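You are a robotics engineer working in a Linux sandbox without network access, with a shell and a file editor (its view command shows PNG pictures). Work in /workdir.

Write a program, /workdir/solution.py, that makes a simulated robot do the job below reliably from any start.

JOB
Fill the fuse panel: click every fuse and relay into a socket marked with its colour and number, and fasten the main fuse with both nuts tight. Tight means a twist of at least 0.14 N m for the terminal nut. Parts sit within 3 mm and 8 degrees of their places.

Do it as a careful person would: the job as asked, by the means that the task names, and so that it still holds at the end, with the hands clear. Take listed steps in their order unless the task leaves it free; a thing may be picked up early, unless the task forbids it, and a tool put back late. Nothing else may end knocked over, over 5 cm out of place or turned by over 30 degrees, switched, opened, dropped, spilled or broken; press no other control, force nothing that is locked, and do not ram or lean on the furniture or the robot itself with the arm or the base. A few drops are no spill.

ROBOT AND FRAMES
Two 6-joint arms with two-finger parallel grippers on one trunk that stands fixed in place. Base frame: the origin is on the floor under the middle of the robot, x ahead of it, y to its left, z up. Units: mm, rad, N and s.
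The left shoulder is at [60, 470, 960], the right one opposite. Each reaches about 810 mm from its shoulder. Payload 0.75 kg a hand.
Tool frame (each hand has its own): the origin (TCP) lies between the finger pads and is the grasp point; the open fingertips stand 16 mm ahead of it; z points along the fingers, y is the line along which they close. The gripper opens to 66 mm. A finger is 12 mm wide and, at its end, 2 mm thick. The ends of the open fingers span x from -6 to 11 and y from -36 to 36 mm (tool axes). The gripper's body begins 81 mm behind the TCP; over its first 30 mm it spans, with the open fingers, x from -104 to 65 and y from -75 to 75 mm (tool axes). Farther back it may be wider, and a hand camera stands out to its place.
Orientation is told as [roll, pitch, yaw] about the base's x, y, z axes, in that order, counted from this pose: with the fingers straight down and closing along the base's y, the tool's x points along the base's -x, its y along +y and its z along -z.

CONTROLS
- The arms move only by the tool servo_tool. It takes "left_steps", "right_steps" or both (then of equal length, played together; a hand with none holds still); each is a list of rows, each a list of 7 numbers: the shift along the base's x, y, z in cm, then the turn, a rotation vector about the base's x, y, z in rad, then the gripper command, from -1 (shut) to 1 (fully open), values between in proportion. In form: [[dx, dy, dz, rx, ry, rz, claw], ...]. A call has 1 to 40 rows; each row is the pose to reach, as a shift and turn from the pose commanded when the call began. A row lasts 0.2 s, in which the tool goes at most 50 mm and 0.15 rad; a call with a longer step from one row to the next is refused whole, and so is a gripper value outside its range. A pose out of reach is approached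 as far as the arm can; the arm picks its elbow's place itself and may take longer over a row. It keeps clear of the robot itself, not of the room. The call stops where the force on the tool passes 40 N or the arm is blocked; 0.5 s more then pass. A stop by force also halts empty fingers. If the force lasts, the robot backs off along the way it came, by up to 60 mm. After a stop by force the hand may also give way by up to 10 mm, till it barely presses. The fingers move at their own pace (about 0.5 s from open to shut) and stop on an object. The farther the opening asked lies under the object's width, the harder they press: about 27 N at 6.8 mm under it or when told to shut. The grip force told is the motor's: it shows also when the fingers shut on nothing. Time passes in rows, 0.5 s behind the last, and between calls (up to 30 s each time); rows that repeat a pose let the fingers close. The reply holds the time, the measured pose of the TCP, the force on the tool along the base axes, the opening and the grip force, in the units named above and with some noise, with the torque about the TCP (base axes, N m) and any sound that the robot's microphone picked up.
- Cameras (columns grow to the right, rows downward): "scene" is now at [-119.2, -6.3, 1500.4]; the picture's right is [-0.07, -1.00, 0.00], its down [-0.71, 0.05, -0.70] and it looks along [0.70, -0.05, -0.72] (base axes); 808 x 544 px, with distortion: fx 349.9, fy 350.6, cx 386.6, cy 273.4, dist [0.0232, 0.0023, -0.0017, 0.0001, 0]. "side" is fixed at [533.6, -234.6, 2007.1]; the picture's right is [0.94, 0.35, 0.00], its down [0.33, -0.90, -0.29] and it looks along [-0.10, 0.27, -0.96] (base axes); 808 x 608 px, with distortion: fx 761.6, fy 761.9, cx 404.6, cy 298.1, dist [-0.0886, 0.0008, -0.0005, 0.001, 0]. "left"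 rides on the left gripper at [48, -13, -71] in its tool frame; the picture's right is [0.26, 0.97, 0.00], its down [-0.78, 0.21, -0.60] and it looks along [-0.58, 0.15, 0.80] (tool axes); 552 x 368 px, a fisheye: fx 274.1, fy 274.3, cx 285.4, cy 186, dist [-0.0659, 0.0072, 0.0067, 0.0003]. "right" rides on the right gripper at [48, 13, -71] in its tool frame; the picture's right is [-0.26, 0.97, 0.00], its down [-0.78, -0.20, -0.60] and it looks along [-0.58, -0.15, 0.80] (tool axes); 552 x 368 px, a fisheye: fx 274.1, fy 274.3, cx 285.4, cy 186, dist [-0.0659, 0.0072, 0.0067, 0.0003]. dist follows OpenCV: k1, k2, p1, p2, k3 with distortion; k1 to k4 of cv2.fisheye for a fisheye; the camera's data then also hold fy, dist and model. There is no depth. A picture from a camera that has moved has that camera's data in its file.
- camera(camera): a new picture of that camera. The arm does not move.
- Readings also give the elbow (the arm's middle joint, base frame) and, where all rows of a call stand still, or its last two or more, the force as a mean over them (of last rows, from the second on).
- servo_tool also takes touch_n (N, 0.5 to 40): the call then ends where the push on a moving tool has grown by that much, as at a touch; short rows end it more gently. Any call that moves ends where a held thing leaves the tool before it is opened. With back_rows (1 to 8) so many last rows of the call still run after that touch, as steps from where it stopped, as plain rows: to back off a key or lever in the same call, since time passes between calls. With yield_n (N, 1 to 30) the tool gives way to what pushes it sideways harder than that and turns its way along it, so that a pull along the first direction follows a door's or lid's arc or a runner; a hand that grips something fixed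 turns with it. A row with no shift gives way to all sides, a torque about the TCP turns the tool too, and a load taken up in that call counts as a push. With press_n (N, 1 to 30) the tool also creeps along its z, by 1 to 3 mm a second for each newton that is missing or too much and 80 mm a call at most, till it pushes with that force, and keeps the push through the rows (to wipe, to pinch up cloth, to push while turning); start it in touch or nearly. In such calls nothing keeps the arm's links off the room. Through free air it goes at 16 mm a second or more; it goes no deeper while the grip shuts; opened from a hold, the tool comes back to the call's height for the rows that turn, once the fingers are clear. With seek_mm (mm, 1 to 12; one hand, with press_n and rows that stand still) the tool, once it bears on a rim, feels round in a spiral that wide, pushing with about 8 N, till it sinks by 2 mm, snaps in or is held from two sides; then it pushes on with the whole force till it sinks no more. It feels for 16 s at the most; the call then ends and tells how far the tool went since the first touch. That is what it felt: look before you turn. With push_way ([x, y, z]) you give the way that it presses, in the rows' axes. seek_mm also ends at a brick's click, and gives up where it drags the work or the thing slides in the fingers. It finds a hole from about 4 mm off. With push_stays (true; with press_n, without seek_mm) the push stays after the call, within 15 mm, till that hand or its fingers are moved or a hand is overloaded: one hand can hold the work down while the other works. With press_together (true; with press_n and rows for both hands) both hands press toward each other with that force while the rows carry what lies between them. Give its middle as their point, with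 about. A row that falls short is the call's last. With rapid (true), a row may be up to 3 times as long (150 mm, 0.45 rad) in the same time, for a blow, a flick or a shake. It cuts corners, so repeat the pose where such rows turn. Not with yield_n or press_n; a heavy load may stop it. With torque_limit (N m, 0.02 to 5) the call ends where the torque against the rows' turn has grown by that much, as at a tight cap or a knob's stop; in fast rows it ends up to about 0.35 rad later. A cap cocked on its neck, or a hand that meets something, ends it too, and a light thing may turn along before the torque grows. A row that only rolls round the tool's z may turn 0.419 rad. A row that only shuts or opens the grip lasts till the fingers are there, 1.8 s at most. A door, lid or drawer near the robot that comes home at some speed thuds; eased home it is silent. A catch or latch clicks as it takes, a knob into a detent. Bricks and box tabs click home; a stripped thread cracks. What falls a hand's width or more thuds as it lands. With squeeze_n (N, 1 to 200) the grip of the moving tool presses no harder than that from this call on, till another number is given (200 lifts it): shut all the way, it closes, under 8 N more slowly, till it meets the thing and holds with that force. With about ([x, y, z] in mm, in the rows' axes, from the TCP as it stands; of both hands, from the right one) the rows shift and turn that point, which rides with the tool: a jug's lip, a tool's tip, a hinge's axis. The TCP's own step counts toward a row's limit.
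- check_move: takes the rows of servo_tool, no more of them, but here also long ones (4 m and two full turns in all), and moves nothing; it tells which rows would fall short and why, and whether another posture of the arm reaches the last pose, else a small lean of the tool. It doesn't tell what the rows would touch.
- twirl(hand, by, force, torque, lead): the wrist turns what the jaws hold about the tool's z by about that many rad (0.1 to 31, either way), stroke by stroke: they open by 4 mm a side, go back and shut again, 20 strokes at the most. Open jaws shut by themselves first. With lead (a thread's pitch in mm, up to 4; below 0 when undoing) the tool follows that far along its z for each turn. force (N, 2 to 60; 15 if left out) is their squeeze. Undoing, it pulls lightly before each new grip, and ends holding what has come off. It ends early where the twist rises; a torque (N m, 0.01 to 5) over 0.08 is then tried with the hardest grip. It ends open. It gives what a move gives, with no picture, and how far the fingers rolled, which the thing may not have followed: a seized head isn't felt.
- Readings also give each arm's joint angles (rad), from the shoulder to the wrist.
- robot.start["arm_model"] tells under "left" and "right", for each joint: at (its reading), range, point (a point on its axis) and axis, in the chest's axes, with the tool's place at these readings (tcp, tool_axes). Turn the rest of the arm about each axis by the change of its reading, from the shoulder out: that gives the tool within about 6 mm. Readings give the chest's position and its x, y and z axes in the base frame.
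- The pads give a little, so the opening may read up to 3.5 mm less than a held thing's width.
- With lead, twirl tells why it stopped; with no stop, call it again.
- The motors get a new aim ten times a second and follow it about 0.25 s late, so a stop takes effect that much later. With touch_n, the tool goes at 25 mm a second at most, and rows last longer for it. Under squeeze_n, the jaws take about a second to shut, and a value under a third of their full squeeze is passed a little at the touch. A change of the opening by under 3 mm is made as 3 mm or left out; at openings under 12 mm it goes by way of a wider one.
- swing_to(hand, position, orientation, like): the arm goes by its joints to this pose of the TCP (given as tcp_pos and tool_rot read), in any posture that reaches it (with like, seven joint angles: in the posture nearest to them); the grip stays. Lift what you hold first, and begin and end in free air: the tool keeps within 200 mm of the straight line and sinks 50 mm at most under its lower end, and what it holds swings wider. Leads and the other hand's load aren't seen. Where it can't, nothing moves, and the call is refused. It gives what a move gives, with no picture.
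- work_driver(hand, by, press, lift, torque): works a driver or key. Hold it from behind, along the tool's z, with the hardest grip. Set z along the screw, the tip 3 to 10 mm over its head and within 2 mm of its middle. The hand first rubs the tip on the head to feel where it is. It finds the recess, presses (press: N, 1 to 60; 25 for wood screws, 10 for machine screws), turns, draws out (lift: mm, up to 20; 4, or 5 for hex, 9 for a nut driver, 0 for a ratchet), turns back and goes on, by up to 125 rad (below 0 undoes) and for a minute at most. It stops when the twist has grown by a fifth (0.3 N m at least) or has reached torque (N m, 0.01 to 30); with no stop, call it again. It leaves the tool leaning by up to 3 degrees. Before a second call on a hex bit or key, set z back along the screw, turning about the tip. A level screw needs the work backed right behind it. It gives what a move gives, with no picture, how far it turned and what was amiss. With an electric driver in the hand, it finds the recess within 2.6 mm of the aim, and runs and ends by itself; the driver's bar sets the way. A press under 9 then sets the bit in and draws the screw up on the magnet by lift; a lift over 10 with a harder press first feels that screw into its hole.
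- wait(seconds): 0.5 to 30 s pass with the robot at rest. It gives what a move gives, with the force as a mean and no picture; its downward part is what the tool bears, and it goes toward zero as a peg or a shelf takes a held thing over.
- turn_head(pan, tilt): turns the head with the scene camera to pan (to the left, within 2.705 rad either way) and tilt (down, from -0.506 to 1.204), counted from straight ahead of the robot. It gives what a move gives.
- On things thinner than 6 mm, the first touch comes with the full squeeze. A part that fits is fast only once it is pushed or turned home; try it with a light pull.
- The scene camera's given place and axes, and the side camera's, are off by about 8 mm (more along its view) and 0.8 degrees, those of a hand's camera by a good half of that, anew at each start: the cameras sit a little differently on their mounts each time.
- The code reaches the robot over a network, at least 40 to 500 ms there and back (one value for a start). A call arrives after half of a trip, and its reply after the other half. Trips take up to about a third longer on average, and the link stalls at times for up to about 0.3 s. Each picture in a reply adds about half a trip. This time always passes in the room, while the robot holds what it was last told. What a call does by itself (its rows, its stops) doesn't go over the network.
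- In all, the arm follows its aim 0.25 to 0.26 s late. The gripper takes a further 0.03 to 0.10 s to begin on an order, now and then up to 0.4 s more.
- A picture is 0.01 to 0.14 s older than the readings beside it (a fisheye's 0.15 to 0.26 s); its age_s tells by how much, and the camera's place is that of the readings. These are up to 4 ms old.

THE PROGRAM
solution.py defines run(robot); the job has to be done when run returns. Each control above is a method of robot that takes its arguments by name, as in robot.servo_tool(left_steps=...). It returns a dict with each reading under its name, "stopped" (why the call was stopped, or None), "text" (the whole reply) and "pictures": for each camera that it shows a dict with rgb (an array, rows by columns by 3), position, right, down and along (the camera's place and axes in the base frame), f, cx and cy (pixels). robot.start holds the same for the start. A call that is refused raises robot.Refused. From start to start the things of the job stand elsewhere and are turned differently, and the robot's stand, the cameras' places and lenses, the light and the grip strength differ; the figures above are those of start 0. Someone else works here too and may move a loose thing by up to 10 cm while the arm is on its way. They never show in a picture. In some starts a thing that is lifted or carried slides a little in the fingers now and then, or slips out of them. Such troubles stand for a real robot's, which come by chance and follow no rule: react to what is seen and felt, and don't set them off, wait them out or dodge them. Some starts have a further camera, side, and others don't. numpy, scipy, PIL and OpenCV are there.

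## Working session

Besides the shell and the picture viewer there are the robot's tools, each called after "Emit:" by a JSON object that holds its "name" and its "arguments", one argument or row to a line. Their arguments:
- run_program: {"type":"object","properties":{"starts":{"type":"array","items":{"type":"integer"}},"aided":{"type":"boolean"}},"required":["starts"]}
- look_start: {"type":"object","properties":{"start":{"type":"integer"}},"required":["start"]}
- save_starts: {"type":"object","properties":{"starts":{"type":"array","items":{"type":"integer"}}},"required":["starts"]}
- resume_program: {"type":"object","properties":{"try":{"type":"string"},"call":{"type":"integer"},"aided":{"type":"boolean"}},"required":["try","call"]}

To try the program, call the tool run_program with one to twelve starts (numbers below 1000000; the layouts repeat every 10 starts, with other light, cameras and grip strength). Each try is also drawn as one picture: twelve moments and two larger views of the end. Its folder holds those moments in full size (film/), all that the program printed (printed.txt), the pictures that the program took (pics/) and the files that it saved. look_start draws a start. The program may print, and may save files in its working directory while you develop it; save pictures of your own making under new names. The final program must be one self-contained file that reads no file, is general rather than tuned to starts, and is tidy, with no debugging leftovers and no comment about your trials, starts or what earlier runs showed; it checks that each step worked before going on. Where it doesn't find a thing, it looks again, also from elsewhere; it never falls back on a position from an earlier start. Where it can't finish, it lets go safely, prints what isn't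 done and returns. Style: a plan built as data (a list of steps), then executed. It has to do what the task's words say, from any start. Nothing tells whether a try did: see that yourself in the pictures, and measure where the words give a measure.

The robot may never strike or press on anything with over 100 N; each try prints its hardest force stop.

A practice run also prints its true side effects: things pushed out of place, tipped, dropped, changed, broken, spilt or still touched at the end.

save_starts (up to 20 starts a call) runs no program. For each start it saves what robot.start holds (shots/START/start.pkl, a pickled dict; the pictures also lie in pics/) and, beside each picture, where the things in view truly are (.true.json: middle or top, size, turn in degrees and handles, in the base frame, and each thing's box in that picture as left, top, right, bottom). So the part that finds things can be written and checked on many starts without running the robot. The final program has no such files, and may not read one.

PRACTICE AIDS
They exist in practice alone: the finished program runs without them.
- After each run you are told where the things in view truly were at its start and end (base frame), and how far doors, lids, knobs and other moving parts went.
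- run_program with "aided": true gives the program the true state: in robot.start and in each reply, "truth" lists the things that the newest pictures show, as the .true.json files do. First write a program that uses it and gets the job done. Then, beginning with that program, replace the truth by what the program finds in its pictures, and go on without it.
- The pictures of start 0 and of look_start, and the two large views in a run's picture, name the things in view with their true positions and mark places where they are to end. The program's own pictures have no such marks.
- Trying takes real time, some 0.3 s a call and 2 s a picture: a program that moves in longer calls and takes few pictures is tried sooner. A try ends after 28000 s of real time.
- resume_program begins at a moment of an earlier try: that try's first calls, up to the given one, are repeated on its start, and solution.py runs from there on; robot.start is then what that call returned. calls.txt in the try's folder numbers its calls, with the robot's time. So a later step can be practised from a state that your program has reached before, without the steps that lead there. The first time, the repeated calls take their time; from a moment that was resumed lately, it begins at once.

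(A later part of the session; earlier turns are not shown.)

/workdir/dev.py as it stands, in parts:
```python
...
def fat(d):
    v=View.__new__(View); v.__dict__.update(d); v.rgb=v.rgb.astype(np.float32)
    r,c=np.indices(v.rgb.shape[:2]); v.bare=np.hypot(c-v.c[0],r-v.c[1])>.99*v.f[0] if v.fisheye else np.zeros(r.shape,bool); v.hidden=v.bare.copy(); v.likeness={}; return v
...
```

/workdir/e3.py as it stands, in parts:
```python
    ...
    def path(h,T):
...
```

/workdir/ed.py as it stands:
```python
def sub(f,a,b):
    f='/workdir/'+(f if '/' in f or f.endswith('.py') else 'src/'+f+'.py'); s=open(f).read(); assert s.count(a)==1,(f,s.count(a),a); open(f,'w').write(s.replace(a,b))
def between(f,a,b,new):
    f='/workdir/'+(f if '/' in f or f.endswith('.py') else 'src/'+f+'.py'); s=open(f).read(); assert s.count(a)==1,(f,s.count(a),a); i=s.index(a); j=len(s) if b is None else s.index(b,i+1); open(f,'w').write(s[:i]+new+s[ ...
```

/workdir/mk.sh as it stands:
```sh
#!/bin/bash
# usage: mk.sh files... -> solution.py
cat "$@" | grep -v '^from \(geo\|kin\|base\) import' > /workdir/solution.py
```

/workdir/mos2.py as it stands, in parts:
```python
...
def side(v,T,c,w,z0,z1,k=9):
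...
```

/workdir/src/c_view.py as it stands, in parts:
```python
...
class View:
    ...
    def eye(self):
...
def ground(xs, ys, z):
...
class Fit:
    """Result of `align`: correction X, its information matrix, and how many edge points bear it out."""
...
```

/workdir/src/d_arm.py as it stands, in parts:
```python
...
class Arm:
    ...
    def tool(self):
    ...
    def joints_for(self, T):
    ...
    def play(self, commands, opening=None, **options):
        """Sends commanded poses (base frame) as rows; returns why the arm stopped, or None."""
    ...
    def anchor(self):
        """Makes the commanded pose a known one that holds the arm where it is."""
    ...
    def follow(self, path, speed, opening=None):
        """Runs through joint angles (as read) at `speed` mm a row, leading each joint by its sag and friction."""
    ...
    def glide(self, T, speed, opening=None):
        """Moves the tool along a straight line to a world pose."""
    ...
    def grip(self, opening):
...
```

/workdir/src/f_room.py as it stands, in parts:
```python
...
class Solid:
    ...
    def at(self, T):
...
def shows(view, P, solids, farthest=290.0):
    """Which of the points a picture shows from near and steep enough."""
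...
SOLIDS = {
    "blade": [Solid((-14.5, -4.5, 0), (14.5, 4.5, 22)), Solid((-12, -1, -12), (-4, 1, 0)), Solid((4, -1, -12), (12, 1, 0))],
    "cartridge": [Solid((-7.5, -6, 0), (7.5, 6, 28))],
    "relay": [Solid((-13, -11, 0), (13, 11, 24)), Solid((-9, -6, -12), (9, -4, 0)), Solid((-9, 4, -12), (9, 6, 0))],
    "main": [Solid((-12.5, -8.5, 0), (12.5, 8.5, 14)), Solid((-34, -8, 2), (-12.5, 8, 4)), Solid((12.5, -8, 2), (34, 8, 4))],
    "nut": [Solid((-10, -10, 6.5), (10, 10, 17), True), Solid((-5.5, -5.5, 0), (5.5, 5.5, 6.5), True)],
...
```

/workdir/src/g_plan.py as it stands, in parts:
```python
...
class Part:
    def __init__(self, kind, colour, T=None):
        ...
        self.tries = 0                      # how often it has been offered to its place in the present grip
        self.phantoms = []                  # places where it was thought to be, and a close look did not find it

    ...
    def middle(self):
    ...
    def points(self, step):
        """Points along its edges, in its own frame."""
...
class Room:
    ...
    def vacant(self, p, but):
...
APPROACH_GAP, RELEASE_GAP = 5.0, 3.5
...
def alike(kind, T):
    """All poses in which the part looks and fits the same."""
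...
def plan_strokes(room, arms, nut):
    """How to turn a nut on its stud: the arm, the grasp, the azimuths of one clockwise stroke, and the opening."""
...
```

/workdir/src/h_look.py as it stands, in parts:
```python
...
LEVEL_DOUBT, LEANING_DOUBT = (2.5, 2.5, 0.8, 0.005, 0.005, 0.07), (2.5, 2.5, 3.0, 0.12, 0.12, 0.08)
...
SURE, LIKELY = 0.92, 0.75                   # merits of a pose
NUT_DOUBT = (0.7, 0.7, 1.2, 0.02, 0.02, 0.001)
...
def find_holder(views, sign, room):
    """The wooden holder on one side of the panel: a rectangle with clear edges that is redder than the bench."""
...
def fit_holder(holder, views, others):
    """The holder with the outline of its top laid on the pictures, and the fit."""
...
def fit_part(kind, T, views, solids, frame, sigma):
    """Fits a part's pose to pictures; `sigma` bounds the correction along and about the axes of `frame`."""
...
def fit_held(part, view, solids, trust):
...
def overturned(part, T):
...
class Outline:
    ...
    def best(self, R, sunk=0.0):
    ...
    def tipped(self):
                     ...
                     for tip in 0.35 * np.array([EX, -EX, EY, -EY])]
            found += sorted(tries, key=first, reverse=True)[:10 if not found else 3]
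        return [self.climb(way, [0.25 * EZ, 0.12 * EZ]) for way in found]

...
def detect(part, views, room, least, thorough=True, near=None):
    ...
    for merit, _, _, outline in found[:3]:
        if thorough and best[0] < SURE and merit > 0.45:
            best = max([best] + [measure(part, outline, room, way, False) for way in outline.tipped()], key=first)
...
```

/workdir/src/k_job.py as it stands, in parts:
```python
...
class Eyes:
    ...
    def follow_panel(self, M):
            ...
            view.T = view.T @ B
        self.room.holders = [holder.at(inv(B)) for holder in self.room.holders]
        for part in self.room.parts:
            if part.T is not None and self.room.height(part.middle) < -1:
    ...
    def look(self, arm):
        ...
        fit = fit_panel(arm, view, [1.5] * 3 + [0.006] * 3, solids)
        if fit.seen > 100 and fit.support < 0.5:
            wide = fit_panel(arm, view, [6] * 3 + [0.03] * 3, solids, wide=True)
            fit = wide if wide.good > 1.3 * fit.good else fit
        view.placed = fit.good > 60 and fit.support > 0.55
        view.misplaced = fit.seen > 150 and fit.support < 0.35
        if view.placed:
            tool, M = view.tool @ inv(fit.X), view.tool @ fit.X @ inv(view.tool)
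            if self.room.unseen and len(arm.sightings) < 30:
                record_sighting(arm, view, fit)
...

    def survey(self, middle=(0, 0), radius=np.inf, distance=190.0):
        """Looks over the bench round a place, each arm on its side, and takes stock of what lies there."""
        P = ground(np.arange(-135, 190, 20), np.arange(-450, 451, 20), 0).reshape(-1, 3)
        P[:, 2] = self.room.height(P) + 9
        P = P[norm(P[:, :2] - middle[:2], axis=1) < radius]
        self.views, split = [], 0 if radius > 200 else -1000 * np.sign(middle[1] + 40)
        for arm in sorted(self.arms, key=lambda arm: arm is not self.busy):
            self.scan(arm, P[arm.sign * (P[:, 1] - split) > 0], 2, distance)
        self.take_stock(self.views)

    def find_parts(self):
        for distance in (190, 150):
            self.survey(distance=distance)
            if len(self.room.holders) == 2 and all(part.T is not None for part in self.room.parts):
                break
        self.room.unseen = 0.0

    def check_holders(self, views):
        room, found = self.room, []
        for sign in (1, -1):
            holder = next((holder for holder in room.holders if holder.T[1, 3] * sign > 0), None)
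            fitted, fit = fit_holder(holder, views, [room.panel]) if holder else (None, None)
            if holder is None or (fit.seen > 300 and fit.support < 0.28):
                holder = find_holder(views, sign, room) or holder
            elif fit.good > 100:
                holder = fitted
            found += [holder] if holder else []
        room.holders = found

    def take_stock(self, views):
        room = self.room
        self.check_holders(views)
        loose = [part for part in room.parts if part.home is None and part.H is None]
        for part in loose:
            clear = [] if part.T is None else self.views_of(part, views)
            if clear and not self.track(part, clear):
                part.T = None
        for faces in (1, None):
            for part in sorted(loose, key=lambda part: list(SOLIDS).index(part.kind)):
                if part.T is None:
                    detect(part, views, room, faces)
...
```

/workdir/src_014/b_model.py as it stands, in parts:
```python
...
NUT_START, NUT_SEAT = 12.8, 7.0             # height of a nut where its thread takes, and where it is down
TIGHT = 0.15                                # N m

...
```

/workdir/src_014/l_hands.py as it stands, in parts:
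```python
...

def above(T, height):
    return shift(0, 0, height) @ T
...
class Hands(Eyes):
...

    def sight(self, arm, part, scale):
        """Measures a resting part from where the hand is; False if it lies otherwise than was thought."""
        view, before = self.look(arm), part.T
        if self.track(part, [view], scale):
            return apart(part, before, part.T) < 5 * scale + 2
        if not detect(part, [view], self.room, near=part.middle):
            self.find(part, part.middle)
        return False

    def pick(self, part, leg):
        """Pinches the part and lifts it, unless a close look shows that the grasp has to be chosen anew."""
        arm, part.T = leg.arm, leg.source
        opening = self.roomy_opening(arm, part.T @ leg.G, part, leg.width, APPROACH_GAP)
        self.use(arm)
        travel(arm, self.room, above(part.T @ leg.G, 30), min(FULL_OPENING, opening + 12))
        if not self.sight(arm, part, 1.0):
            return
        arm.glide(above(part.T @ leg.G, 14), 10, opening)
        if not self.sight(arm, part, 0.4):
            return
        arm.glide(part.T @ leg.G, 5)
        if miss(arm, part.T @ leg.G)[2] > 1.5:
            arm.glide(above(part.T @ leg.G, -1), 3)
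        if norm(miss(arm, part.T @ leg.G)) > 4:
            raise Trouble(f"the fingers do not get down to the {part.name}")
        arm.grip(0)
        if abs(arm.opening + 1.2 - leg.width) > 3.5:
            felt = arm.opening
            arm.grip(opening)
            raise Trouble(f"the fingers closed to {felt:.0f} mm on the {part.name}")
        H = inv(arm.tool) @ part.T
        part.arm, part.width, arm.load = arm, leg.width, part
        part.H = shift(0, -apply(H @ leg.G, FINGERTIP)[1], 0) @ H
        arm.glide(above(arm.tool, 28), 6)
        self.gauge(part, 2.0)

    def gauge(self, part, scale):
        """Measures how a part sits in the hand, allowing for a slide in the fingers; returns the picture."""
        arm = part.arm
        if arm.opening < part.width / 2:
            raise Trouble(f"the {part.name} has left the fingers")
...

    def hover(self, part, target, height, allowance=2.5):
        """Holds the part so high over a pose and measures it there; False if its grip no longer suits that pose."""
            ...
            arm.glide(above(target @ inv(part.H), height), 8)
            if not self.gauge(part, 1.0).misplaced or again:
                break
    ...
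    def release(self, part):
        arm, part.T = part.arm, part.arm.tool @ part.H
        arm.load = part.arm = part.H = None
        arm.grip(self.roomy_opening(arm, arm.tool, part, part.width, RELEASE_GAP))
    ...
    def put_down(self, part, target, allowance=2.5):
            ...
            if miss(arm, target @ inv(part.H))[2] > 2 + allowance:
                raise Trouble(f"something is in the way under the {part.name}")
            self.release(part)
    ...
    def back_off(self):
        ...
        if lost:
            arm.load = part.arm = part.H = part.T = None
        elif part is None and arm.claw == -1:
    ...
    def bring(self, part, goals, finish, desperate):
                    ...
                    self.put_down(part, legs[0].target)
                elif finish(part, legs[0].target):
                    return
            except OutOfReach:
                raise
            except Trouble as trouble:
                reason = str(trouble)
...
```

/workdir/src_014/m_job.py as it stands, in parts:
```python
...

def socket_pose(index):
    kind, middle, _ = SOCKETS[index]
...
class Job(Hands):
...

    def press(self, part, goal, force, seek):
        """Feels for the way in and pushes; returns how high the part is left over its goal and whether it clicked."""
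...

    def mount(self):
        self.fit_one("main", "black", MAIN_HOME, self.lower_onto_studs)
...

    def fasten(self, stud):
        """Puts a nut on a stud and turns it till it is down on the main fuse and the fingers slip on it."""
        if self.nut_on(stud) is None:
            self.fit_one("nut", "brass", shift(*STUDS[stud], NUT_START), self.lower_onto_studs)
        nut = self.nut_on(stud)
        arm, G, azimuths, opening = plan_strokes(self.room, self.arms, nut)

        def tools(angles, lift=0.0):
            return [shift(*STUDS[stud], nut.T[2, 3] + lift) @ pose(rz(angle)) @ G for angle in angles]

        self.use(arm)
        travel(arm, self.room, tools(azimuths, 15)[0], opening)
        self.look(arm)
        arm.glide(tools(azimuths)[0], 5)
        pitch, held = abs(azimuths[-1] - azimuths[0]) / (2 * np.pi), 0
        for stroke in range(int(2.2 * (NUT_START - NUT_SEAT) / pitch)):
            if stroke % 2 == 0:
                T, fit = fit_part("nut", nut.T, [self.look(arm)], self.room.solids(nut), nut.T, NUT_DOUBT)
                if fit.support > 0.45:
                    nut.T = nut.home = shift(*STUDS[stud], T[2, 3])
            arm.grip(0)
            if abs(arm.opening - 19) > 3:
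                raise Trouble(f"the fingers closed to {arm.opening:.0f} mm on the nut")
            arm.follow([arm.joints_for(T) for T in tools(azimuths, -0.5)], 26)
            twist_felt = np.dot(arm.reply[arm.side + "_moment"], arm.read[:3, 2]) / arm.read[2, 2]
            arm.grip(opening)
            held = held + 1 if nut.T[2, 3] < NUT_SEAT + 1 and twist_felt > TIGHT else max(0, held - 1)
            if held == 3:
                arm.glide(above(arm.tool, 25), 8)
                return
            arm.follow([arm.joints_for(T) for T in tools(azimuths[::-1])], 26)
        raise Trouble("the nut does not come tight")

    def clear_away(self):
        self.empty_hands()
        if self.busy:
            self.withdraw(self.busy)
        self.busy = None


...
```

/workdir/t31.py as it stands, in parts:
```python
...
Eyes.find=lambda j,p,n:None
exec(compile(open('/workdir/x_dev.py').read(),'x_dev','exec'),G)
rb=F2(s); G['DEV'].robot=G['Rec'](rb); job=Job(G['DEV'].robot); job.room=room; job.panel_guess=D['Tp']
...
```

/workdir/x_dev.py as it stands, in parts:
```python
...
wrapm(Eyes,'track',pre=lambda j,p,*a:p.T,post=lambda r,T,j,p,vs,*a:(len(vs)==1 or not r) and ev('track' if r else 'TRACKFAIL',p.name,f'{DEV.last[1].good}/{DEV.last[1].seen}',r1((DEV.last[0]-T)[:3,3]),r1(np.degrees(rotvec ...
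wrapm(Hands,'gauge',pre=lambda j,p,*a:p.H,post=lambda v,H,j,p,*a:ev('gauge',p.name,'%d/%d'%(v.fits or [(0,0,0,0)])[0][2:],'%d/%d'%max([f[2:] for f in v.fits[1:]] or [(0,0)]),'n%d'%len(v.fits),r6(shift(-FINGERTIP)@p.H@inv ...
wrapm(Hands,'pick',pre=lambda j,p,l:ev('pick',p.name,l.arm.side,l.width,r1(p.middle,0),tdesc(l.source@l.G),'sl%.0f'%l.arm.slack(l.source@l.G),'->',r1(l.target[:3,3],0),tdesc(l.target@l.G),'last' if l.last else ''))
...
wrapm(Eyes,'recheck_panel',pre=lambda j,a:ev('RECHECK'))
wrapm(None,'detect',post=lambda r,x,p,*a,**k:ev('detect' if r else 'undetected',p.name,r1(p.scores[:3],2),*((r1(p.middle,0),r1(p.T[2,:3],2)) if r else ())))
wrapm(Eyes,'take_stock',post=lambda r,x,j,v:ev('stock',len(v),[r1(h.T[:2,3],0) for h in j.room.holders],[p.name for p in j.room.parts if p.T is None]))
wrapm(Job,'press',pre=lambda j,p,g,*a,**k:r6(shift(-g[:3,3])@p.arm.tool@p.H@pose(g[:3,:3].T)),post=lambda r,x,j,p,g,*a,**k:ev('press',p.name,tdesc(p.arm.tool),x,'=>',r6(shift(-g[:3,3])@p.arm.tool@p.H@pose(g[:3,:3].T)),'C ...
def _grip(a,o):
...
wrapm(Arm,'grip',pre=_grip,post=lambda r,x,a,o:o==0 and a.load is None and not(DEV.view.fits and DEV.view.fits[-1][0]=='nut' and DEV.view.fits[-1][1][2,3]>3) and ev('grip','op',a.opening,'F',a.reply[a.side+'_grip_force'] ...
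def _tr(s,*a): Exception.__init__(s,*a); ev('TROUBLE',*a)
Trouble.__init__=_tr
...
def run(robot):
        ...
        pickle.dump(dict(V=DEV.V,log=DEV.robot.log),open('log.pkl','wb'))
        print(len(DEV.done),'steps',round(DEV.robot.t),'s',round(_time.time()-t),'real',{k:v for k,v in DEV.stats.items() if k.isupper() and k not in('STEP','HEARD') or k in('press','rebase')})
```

View /workdir/v/o.png

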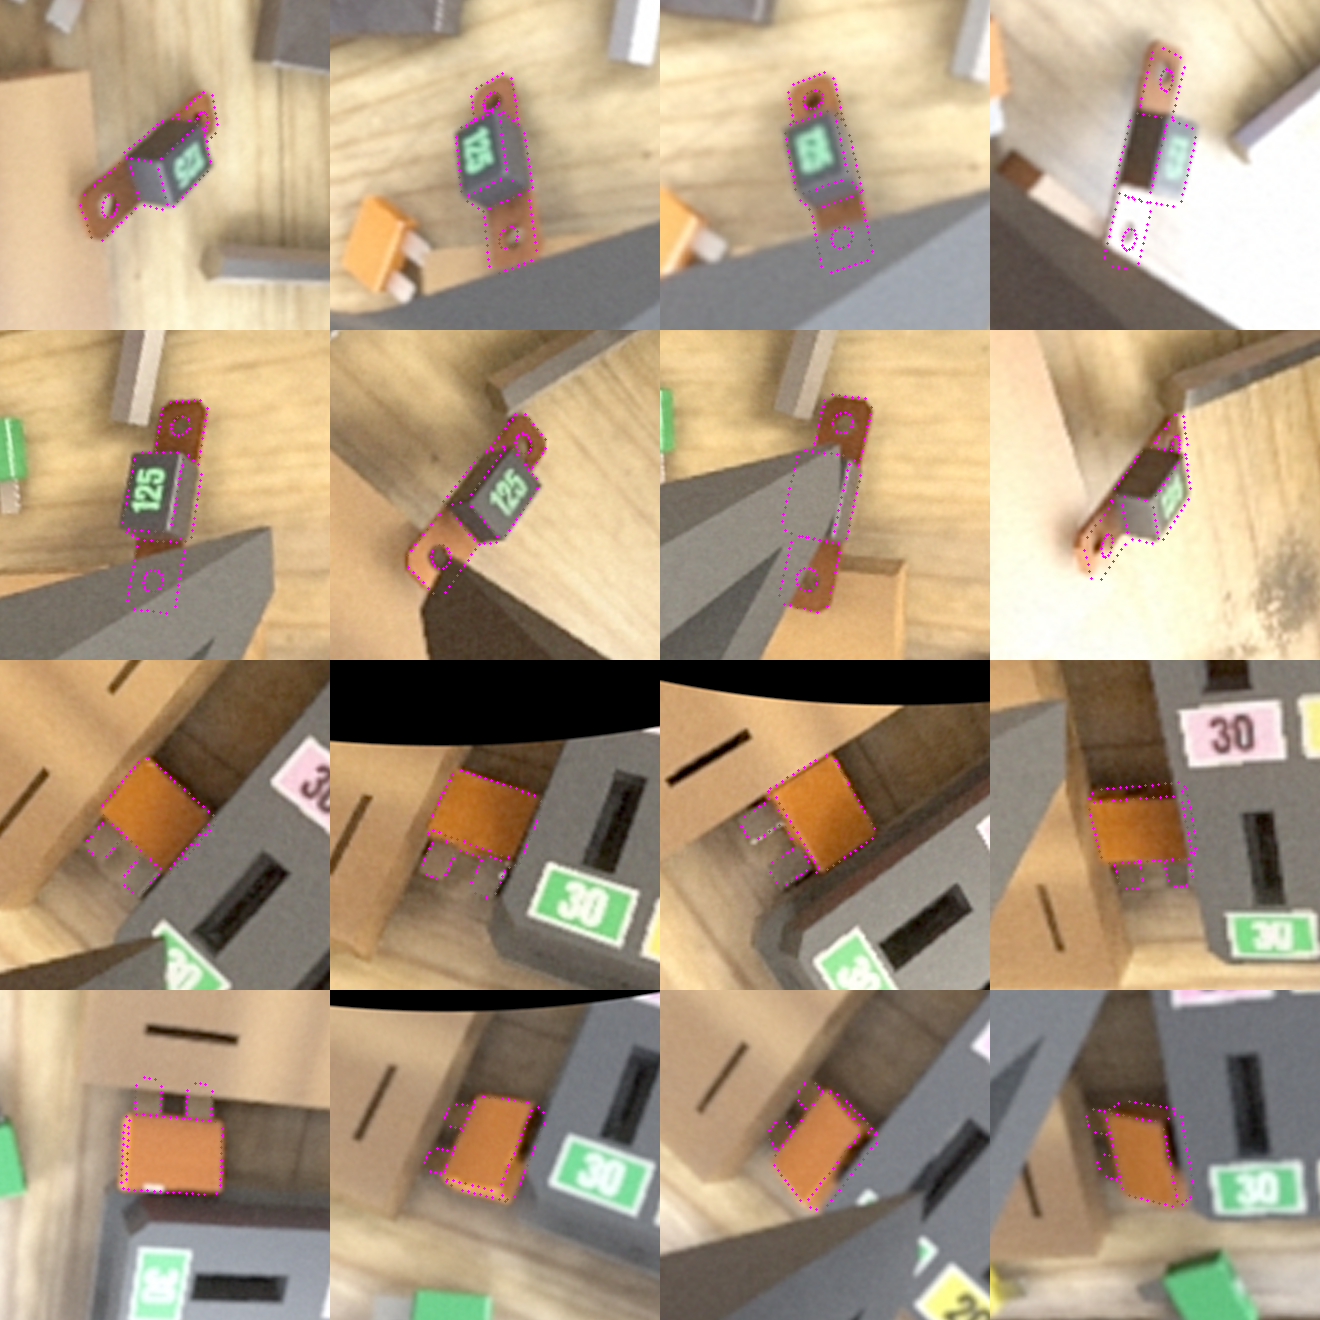

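```bash
cd /workdir; cat > /tmp/p5.py <<'EOF'
import sys; sys.path.insert(0,'/workdir')
from ed import *
sub('h_look','[:10 if not found else 3]','[:2 if found else 7]')
sub('h_look','if thorough and best[0] < SURE and merit > 0.45:','if thorough and best[0] < SURE - 0.05 and merit > 0.42:')
# ---- eyes
sub('k_job','''        self.room.holders = [holder.at(inv(B)) for holder in self.room.holders]
''','''        self.room.area, *self.room.holders = (solid.at(inv(B)) for solid in [self.room.area, *self.room.holders])
''')
sub('k_job','''        if fit.seen > 100 and fit.support < 0.5:''','''        if fit.seen > 35 and fit.support < 0.6:''')
sub('k_job','''        view.placed = fit.good > 60 and fit.support > 0.55
''','''        view.placed = fit.good > 30 and fit.support > (0.55 if fit.good > 60 else 0.85)
''')
sub('k_job','''            if self.room.unseen and len(arm.sightings) < 30:''','''            if self.room.unseen and fit.good > 60 and len(arm.sightings) < 30:''')
between('k_job','    def survey(self',None,'''    def survey(self, middle=(0, 0), radius=np.inf, distance=190.0):
        """Looks over the bench round a place, each arm on its side."""
        P = apply(self.room.area.T, ground(np.arange(-160, 161, 20), np.arange(-400, 401, 20), 0)).reshape(-1, 3)
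        P[:, 2] = self.room.height(P) + 9
        P = P[norm(P[:, :2] - middle[:2], axis=1) < radius]
        self.views, split = [], 0 if radius > 200 else -1000 * np.sign(middle[1] + 40)
        for arm in sorted(self.arms, key=lambda arm: arm is not self.busy):
            self.scan(arm, P[arm.sign * (P[:, 1] - split) > 0], 2, distance)

    def find_parts(self):
        for distance in (190, 150):
            self.survey(distance=distance)
            self.take_stock([part for part in self.room.parts if part.T is None], LIKELY)
            if len(self.room.holders) == 2 and all(part.T is not None for part in self.room.parts):
                break
        self.room.unseen = 0.0

    def check_holders(self):
        """Finds the holders or sets their places right; what stands on a holder goes with it."""
        room = self.room
        for sign in (1, -1):
            old = next((holder for holder in room.holders if holder.T[1, 3] * sign > 0), None)
            new, fit = fit_holder(old, self.views, [room.panel]) if old else (None, None)
            if old is None or (fit.seen > 300 and fit.support < 0.28):
                new = find_holder(self.views, sign, room)
            elif fit.good < 100:
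                new = None
            if new and old:
                M = min((new.T @ pose(rz(turn)) @ inv(old.T) for turn in (0, np.pi)), key=lambda M: -M[0, 0])
                for part in self.loose():
                    if part.T is not None and old.distance(part.middle * (1, 1, 0) + BENCH * EZ) < 1:
                        part.T = M @ part.T
            if new:
                room.holders = [holder for holder in room.holders if holder is not old] + [new]

    def loose(self):
        return [part for part in self.room.parts if part.home is None and part.H is None]

    def take_stock(self, wanted, least):
        """Brings the places of things up to date. A wanted part must show; another is kept unless it shows elsewhere."""
        self.check_holders()
        unsure = {}
        for part in sorted(self.loose(), key=lambda part: list(SOLIDS).index(part.kind)):
            views = [] if part.T is None else self.views_of(part)
            if part.T is None or ((views or part in wanted) and not self.track(part, views)):
                unsure[part], part.T = part.T, None
        for part in unsure:
            detect(part, self.views, self.room, SURE, thorough=False)
        for part, T in unsure.items():
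            if part.T is None and part in wanted:
                detect(part, self.views, self.room, least)
        for part, T in unsure.items():
            if part.T is None and part not in wanted and T is not None:
                part.T = T if self.room.vacant((T @ SOLIDS[part.kind][0].T)[:3, 3], part) else None

    def views_of(self, part):
        """The three nearest pictures in which most of the part shows."""
        P, solids = apply(part.T, part.points(6)), self.room.solids(part)
        clear = [view for view in self.views if shows(view, P[P[:, 2] > part.middle[2]], solids).mean() > 0.7]
        return sorted(clear, key=lambda view: norm(view.eye - part.middle))[:3]

    def track(self, part, views, scale=1.0, least=0.55):
        """Refines the pose of a part that rests; False if the pictures do not bear it out."""
        doubt = np.multiply(LEVEL_DOUBT, (scale, scale, 1.3, 1, 1, scale))
        if not part.level:
            doubt[2:5] = 2 * scale, 0.05 * scale, 0.05 * scale
        T, fit = fit_part(part.kind, part.T, views, self.room.solids(part), shift(part.middle), doubt)
        if fit.good > least * (fit.seen + 5):
            part.T = T
        return part.T is T

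    def find(self, part, near):
        """Looks for a part that may not be where it was thought to be, farther and farther round that place."""
        for radius, distance, least in ((45, 130, 0.82), (130, 170, 0.82), (np.inf, 190, 0.82), (np.inf, 150, LIKELY)):
            self.survey(near, radius, distance)
            self.take_stock([part], least)
            if part.T is not None:
                return
        raise Trouble(f"the {part.name} is not to be found")


''')
# ---- hands
between('l_hands','    def sight(self','    def hover(','''    def sight(self, arm, part, scale):
        """Measures a resting part from where the hand is; returns the picture, or None if the part lies otherwise."""
        view, before, place = self.look(arm), part.T, part.middle
        if (self.track(part, [view], scale, 0.3 if part.elusive else 0.55)
                or detect(part, [view], self.room, SURE, thorough=False, near=place)):
            part.T = min(alike(part.kind, part.T), key=lambda T: apart(part, before, T))
            return view if apart(part, before, part.T) < 5 * scale + 2 else None
        self.find(part, place)
        part.elusive = norm(part.middle - place) < 4
        part.phantoms.append(place)
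        return None

    def pick(self, part, leg):
        """Pinches the part and lifts it, unless a close look shows that the grasp has to be chosen anew."""
        arm, part.T = leg.arm, leg.source
        opening = self.roomy_opening(arm, part.T @ leg.G, part, leg.width, APPROACH_GAP)
        self.use(arm)
        travel(arm, self.room, above(part.T @ leg.G, 30), min(FULL_OPENING, opening + 12))
        if not self.sight(arm, part, 1.0):
            return
        arm.glide(above(part.T @ leg.G, 14), 10, opening)
        view = self.sight(arm, part, 0.4)
        if not view:
            return
        arm.glide(part.T @ leg.G, 5)
        if miss(arm, part.T @ leg.G)[2] > 1.5:
            arm.glide(above(part.T @ leg.G, -1), 3)
        if norm(miss(arm, part.T @ leg.G)) > 4:
            raise Trouble(f"the fingers do not get down to the {part.name}")
        arm.grip(0)
        if abs(arm.opening + 1.2 - leg.width) > 3.5:
            felt = arm.opening
            arm.grip(opening)
            raise Trouble(f"the fingers closed to {felt:.0f} mm on the {part.name}")
        H = inv(arm.tool) @ part.T
        H = pose(rot(np.cross((H @ leg.G)[:3, 1], EY)), FINGERTIP) @ shift(-FINGERTIP) @ H
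        part.H = shift(0, -apply(H @ leg.G, FINGERTIP)[1], 0) @ H
        part.arm, part.width, arm.load = arm, leg.width, part
        part.tries, part.phantoms, part.elusive = 0, [], False
        arm.glide(above(arm.tool, 28), 6)
        self.gauge(part, 0.15 if view.placed else 0.45)

    def gauge(self, part, trust=0.15):
        """Measures how a part sits in the hand, allowing for a slide in the fingers; returns the picture."""
        arm = part.arm
        if arm.opening < part.width / 2:
            raise Trouble(f"the {part.name} has left the fingers")
        view, solids = self.look(arm), self.room.solids(part)
        view.hidden = view.bare
        T, fit = fit_held(part, view, solids, trust)
        if fit.support > 0.4:
            if part.kind == "cartridge" and upside_down(part, T, [view], solids):
                T = overturned(part, T)
            part.T, part.H = T, inv(view.tool) @ T
        return view

''')
sub('l_hands','self.gauge(part, 1.0).misplaced','self.gauge(part).misplaced')
sub('l_hands','''                raise Trouble(f"something is in the way under the {part.name}")''','''                self.room.blocked.append(target[:3, 3])
                raise Trouble(f"something is in the way under the {part.name}")''')
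sub('l_hands','arm.load = part.arm = part.H = part.T = None','arm.load = part.arm = part.H = None')
sub('l_hands','''                elif finish(part, legs[0].target):
                    return
''','''                elif finish(part, legs[0].target):
                    return
                elif part.tries >= 2 * len(DITHER) or (part.tries >= len(DITHER) and part.kind != "nut"):
                    self.set_aside(part)
''')
sub('l_hands','''def above(T, height):''','''DITHER = (0.0, 0.0, 2.0, -2.0, 4.0, -4.0)   # where a part is offered from try to try, across the grip


def above(T, height):''')
sub('g_plan','''        self.phantoms = []  ''','''        self.elusive = False                # it is there, but shows badly from close by
        self.phantoms = []  ''')
# ---- fitting
between('m_job','    def press(self','    def mount(self)','''    def offer(self, part, goal, height):
        """Lowers the part to this height over its goal: a little inward, as pressing carries the hand outward."""
        arm = part.arm
        inward, across = unit((arm.shoulder - goal[:3, 3]) * (1, 1, 0)), unit(np.cross(arm.tool[:3, 1], EZ))
        offset = DRIFT[part.kind] * inward + DITHER[part.tries % len(DITHER)] * across
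        part.tries += 1
        arm.glide(shift(offset + height * EZ) @ goal @ inv(part.H), 4)

    def press(self, part, goal, force, **options):
        """Pushes the part down; returns how high it is left over its goal and whether it clicked."""
        arm = part.arm
        arm.play([arm.command] * (3 if options else 12), press_n=force, push_way=[0, 0, -1], **options)
        clicked = "snap" in str(arm.reply.get("heard", ""))
        arm.anchor()
        part.T = arm.tool @ part.H
        return part.T[2, 3] - goal[2, 3], clicked

    def lift_off(self, part, goal, height):
        """Draws a part that has not gone in straight up again, and sees how the pushing has left it in the fingers."""
        arm = part.arm
        arm.glide(above(arm.tool, height + goal[2, 3] - (arm.tool @ part.H)[2, 3]), 5)
        self.gauge(part, 0.25)

    def click_in(self, part, goal):
        entry = POCKET[part.kind] + PINS[part.kind]
        contact = POCKET[part.kind] if part.kind == "cartridge" else PINS[part.kind]
        if not self.hover(part, goal, entry + 5):
            return False
        self.offer(part, goal, contact + 0.5)
        for force, options in ((20, {"seek_mm": 3}), (22, {}), (26, {"seek_mm": 2})):
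            height, clicked = self.press(part, goal, force, **options)
            if clicked and height < 6:
                self.release(part)
                part.T = part.home = goal
                return True
            if height > contact - (4.5 if part.kind == "cartridge" else 3):
                break
        self.lift_off(part, goal, entry + 8)
        return False

    def plug(self, index):
        self.fit_one(SOCKETS[index][0], self.room.labels[index], socket_pose(index), self.click_in)

    def lower_onto_studs(self, part, goal):
        """Lowers the main fuse or a nut over the studs and lets go once it has slid down them."""
        contact = STUD_TOP - goal[2, 3] - (2 if part.kind == "main" else 0)
        if not self.hover(part, goal, contact + 7):
            return False
        self.offer(part, goal, contact - 1)
        for _ in range(2):
            height, _ = self.press(part, goal, 8 if part.kind == "main" else 5, seek_mm=2.5)
            self.gauge(part)
            if norm((part.T - goal)[:2, 3]) > 2.7:
                break
            if height < 3 and (part.T - goal)[2, 3] < 3.5:
                self.release(part)
                part.T = part.home = goal
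                return True
        self.lift_off(part, goal, contact + 10)
        return False

''')
sub('m_job','''def socket_pose(index):''','''DRIFT = {"blade": 0.0, "cartridge": 1.0, "relay": 0.7, "main": 0.0, "nut": 2.0}


def socket_pose(index):''')
between('m_job','    def fasten(self','    def clear_away','''    def fasten(self, stud):
        """Puts a nut on a stud and turns it till it goes no lower and the fingers slip on it, stroke after stroke."""
        if self.nut_on(stud) is None:
            self.fit_one("nut", "brass", shift(*STUDS[stud], NUT_START), self.lower_onto_studs)
        nut = self.nut_on(stud)
        arm, G, azimuths, opening = plan_strokes(self.room, self.arms, nut)
        ends = np.zeros((2, 3))             # what makes up for the arm's lag at either end of a stroke

        def tools(angles, lift=0.0):
            return [shift(*STUDS[stud], nut.T[2, 3] + lift) @ pose(rz(angle)) @ G for angle in angles]

        def swing(path, extra):
            arm.follow([arm.joints_for(shift(extra * k / (len(path) - 1)) @ T) for k, T in enumerate(path)], 26)

        self.use(arm)
        travel(arm, self.room, tools(azimuths, 15)[0], opening)
        self.look(arm)
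        arm.glide(tools(azimuths)[0], 5)
        pitch, twists = abs(azimuths[-1] - azimuths[0]) / (2 * np.pi), []
        for stroke in range(int(2.2 * (NUT_START - NUT_SEAT) / pitch)):
            if stroke % 2 == 0:
                T, fit = fit_part("nut", nut.T, [self.look(arm)], self.room.solids(nut), nut.T, NUT_DOUBT)
                if fit.support > 0.45:
                    nut.T = nut.home = shift(*STUDS[stud], T[2, 3])
            arm.grip(0)
            if not 15 < arm.opening < 26:
                raise Trouble(f"the fingers closed to {arm.opening:.0f} mm on the nut")
            swing(tools(azimuths), ends[1])
            twists.append(np.dot(arm.reply[arm.side + "_moment"], arm.read[:3, 2]) / arm.read[2, 2])
            arm.grip(opening)
            ends[1] = np.clip(ends[1] - 0.4 * miss(arm, tools(azimuths)[-1]), -8, 8)
            if nut.T[2, 3] < NUT_SEAT + 1 and len(twists) > 4 and np.sort(twists[-5:])[1] > TIGHT:
                arm.glide(above(arm.tool, 25), 8)
                return
            swing(tools(azimuths[::-1]), ends[0])
            ends[0] = np.clip(ends[0] - 0.4 * miss(arm, tools(azimuths)[0]), -8, 8)
        raise Trouble("the nut does not come tight")

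''')
sub('b_model','TIGHT = 0.15 ','TIGHT = 0.17 ')
# ---- dev
s=open('/workdir/x_dev.py').read()
s=s.replace("""wrapm(Hands,'gauge',pre=lambda j,p,*a:p.H,post=lambda v,H,j,p,*a:ev('gauge',p.name,'%d/%d'%(v.fits or [(0,0,0,0)])[0][2:],'%d/%d'%max([f[2:] for f in v.fits[1:]] or [(0,0)]),'n%d'%len(v.fits),""","""wrapm(None,'fit_held',post=lambda r,x,*a:setattr(DEV,'held',r[1]))
wrapm(Hands,'gauge',pre=lambda j,p,*a:p.H,post=lambda v,H,j,p,*a:ev('gauge',p.name,'%d/%d'%(DEV.held.good,DEV.held.seen),'d%.1f'%DEV.held.X[2,3],'n%d'%len(v.fits),""")
s=s.replace("""wrapm(None,'detect',post=lambda r,x,p,*a,**k:ev('detect' if r else 'undetected',p.name,r1(p.scores[:3],2),""","""wrapm(None,'measure',post=lambda r,x,*a:DEV.m.append(r[0]))
wrapm(None,'detect',pre=lambda *a,**k:setattr(DEV,'m',[]),post=lambda r,x,p,*a,**k:ev('detect' if r else 'undetected',p.name,r1(sorted(DEV.m)[::-1][:3],2),""")
s=s.replace("lambda r,x,j,v:ev('stock',len(v),","lambda r,x,j,*a:ev('stock',len(j.views),")
s=s.replace("""'CLICK' if r[1] else '','F',""","""'CLICK' if r[1] else '','' if k else 'plain','F',""")
s=s.replace("""def _tr(s,*a)""","""def _probe(r,x,job,stud):
    nut=job.nut_on(stud); arm,G,az,opening=DEV.strokes
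    tools=lambda A,l=0:[shift(*STUDS[stud],nut.T[2,3]+l)@pose(rz(a))@G for a in A]
    if not PROBE: return
    travel(arm,job.room,tools(az,15)[0],opening); job.look(arm); arm.glide(tools(az)[0],5); play=arm.play
    for lim,closed in PROBE:
        if closed: arm.grip(0)
        arm.play=lambda c,o=None,**k:play(c,o,torque_limit=lim)
        try: arm.follow([arm.joints_for(T) for T in tools(az)],26)
        except Trouble: pass
        del arm.play
        rr=[c['r'] for c in DEV.robot.log if 'torque_limit' in c['args']][-1]
        ev('probe',lim,closed,rr['stopped'],r1(rr[arm.side+'_moment'],2),'tw%.2f'%(np.dot(rr[arm.side+'_moment'],arm.read[:3,2])/arm.read[2,2]),'az%.2f'%wrap(heading(-arm.tool[:3,2])-az[0]))
        arm.grip(opening); now=az[0]+wrap(heading(-arm.tool[:3,2])-az[0]); arm.follow([arm.joints_for(T) for T in tools([a for a in az[::-1] if a>now-.05] or az[:1])],26)
    arm.glide(above(arm.tool,25),8)
PROBE=[]
wrapm(None,'plan_strokes',post=lambda r,x,*a:setattr(DEV,'strokes',r))
_fasten=Job.fasten
def _f2(job,stud): _fasten(job,stud); _probe(0,0,job,stud)
PLAN=[(v,[(t,_f2 if f is _fasten else f,*a) for t,f,*a in st]) for v,st in PLAN]
def _tr(s,*a)""")
s=s.replace("""print(len(DEV.done),'steps',""","""import resource; print(resource.getrusage(0).ru_maxrss//1024,'MB',len(DEV.done),'steps',""")
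open('/workdir/x_dev.py','w').write(s)
EOF
python /tmp/p5.py; cat t31.py | head -60; cat t27.py
```

```text
# executor flow with fake robot and mocked vision
from t20 import *
from fake import Fake
import dev,os
s=int(sys.argv[1]); D,S,room=full(s); os.makedirs('/tmp/fk',exist_ok=True); os.chdir('/tmp/fk')
G=dev.__dict__
class F2(Fake):
    Refused=ValueError
    def servo_tool(s,**k):
        r=Fake.servo_tool(s,**k)
        for a in job.arms:
            if a.side+'_steps' in k and a.claw==-1: r[a.side+'_opening']=s.st[a.side+'_opening']=(a.load.width if a.load else W[0])-1.2; r[a.side+'_moment']=[0,0,.3]
            if 'press_n' in k and a.load:
                g=GOAL[0]@inv(a.load.H); s.T[a.side]=a.kin.forward(a.joints_for(g)); r=s.rep(); r['heard']='snap'
        return r
    def swing_to(s,**k): return s.rep()
W=[20];GOAL=[None]
G['fit_part']=lambda kind,T,*a,**k:((shift(0,0,-.4)@T if kind=='nut' and T[2,3]>7 and len(a)>3 and a[3] is NUT_DOUBT else T),Fit(np.eye(4),np.eye(6),100,100))
G['fit_panel']=lambda *a,**k:Fit(np.eye(4),np.eye(6),300,300)
Arm.lead=lambda s,q,w:0*q; Arm.learn=lambda s,w:None
_p=Hands.pick
def pk(j,p,l): W[0]=l.width; _p(j,p,l); W[0]=20
Hands.pick=pk
_q=Job.press
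def pr(j,p,g,*a,**k): GOAL[0]=g; return _q(j,p,g,*a,**k)
Job.press=pr
Eyes.find=lambda j,p,n:None
exec(compile(open('/workdir/x_dev.py').read(),'x_dev','exec'),G)
rb=F2(s); G['DEV'].robot=G['Rec'](rb); job=Job(G['DEV'].robot); job.room=room; job.panel_guess=D['Tp']
for a in job.arms:
    st=D['arms'][a.side]
    for k in('base','offsets','hand','mount'): setattr(a,k,getattr(st,k))
G['DEV'].done=[st[0] for _,stage in PLAN[:4] for st in stage]
def mk(r):
    job.robot=r
    for a in job.arms: a.robot=r
    return job
G['Job']=mk; G['checkpoint']=lambda j:None
G['run'](rb)
from t20 import *
def desc(l):
    o=l.arm.side[0].upper()+str(l.width)
    for P in (l.source,l.target):
        T=P@l.G; o+=' %d%s'%(np.degrees(np.arccos(-T[2,2])),'h' if T[2,0]>0 else 'l')
    return o+('' if l.last else ' @%d,%d'%tuple(l.target[:2,3]))
order=[7,6,5,4,3,2,1,0,16,15,14,13,12,11,10,9,8]
if __name__=='__main__':
 for s in map(int,sys.argv[1:]):
    D,S,room=full(s); arms=list(D['arms'].values()); out=[]; t=time.time()
    for a in arms: a.local=np.eye(4)
    jobs=[(SOCKETS[i][0],room.labels[i],shift(*SOCKETS[i][1],-POCKET[SOCKETS[i][0]]),i) for i in order]+[('main','black',MAIN_HOME,'m')]+[('nut','brass',shift(*st,13),'n') for st in STUDS]
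    for kind,col,goal,i in jobs:
        c=[(route(room,arms,p,alike(kind,goal)),p) for p in room.parts if p.kind==kind and p.colour==col and p.home is None]
        (legs,cost),p=min(c,key=lambda x:x[0][1])
        if legs is None or cost>(16 if kind=='blade' else 11) or len(legs)>2: out.append(f'{i}:{cost:.0f} '+(' > '.join(desc(l) for l in legs) if legs else 'NONE'))
        else: pass
        for n in range(3):
            if legs is not None: break
            t1=time.time(); c,T,w=plan_drag(room,arms[0],p); out.append(f'drag {p.middle.round()} {c:.1f} '+('' if T is None else f'{w.round()} lean{np.degrees(np.arccos(-T[2,2])):.0f} sl{arms[0].slack(T):.0f} {time.time()-t1:.0f}s'))
            if T is None: break
            p.T=shift(w)@p.T; legs,cost=route(room,arms,p,alike(kind,goal)); out.append(f'{cost:.0f} '+(' > '.join(desc(l) for l in legs) if legs else 'NONE'))
        p.T=p.home=goal
    print(s,round(time.time()-t),'s; '+'; '.join(out))
    for n in [p for p in room.parts if p.kind=='nut']:
        a,G,az,op=plan_strokes(room,arms,n); print('  nut',n.T[1,3],a.side,round(np.arccos(-G[2,2]),2),'h' if G[2,0]>0 else 'l',len(az),op)
```

```bash
cd /workdir; cat t20.py | head -40
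```

```text
from dev import *
import os
def scene(s):
    D=load(12,s); V=D['V']; room=Room(); S=[v for v in V if v.tag=='survey']; f=f'/tmp/h{s}.pkl'
    if not os.path.exists(f): pickle.dump((read_labels([v for v in V if v.tag=='cal']),[(H.T,H.half) for H in (find_holder([v for v in S if (v.h=='left')==(sign>0)],sign,[room.panel]) for sign in(1,-1))]),open(f,'wb'))
    room.labels,hs=pickle.load(open(f,'rb')); room.holders=[Solid(-h,h,T=T) for T,h in hs]; return D,S,room
if __name__=='__main__':
  for s in map(int,sys.argv[1:]):
    D,S,room=scene(s); P,_=true_parts(s); t=time.time(); out=[]
    for name in dict.fromkeys(p.name for p in P):
        Q=[p for p in P if p.name==name]; r=detect(Q[0].kind,Q[0].colour,S,room,faces=1); o=[]
        for (sc,T),_ in r[:len(Q)+1]:
            d=min(norm(Part(Q[0].kind,'',T).middle[:2]-q.middle[:2]) for q in Q); o.append(f'{sc:.2f}'+('' if d<9 else f'x{d:.0f}'))
        out.append(name[:2]+name.split()[1][:2]+' '+'/'.join(o))
    print(s,round(time.time()-t),'; '.join(out))
def full(s):
    D,S,room=scene(s)
    for d in pickle.load(open(f'/workdir/v/parts{s}.pkl','rb')): p=Part(d['kind'],d['colour']); p.T,p.level=d['T'],d['level']; room.parts.append(p)
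    room.unseen=0; return D,S,room
```

```bash
cd /workdir; python - <<'EOF'
from ed import *
sub('t31.py',"G['fit_panel']=","G['fit_held']=lambda p,v,*a:(v.tool@p.H,Fit(np.eye(4),np.eye(6),100,100)); G['upside_down']=lambda *a:False\nG['fit_panel']=")
sub('x_dev.py',"def _f2(job,stud): _fasten(job,stud); _probe(0,0,job,stud)","def _f2(job,stud):\n    _fasten(job,stud); _probe(0,0,job,stud)")
EOF
(python t31.py 0 2>&1 | tail -5 & python t31.py 5 2>&1 | tail -5; wait); tail -3 /tmp/fk/ev.txt | cut -c1-200
```

```text
                                                      ^^^^^
  File "/workdir/src/c_view.py", line 37, in rgb
    return self.raw.astype(np.float32)
           ^^^^^^^^
AttributeError: 'View' object has no attribute 'raw'. Did you mean: 'ray'?
                                                      ^^^^^
  File "/workdir/src/c_view.py", line 37, in rgb
    return self.raw.astype(np.float32)
           ^^^^^^^^
AttributeError: 'View' object has no attribute 'raw'. Did you mean: 'ray'?
651 1121 stroke z8.0 100/100 tw0.30 op 18.8 4.9,-98.8,17.2 F 1,1,-0
656 1129 stroke z7.6 100/100 tw0.30 op 18.8 4.9,-98.8,16.8 F 1,1,-0
658 1132 STEP clear the hands away
```

```bash
cd /workdir; sed -i 's/v.__dict__.update(d); v.rgb=v.rgb.astype(np.float32)/v.__dict__.update(d); v.raw=v.__dict__.pop("rgb")/' dev.py; (python t31.py 0 2>&1 | tail -5 & python t31.py 5 2>&1 | tail -5; wait); tail -3 /tmp/fk/ev.txt | cut -c1-200
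```

```text
272 MB 26 steps 1274 s 30 real {'press': 20}
518 MB 26 steps 1401 s 42 real {'press': 20, 'DRAG': 2, 'FIND': 2}
768 1385 stroke z8.4 100/100 tw0.30 op 18.8 6.3,-97.5,18.4 F -0,0,0
773 1394 stroke z8.0 100/100 tw0.30 op 18.8 6.3,-97.5,18.0 F -0,0,0
775 1397 STEP clear the hands away
```

```bash
cd /workdir; cat > k.py <<'EOF'
T_MAX=4200; PROBE=[(.08,False),(.14,True),(.18,True),(.22,True),(.27,True),(.33,True)]
EOF
./mk.sh src/*.py x_dev.py k.py; python -c "import solution"; rm -rf src_015; cp -r src src_015
```

```text
(no output)
```

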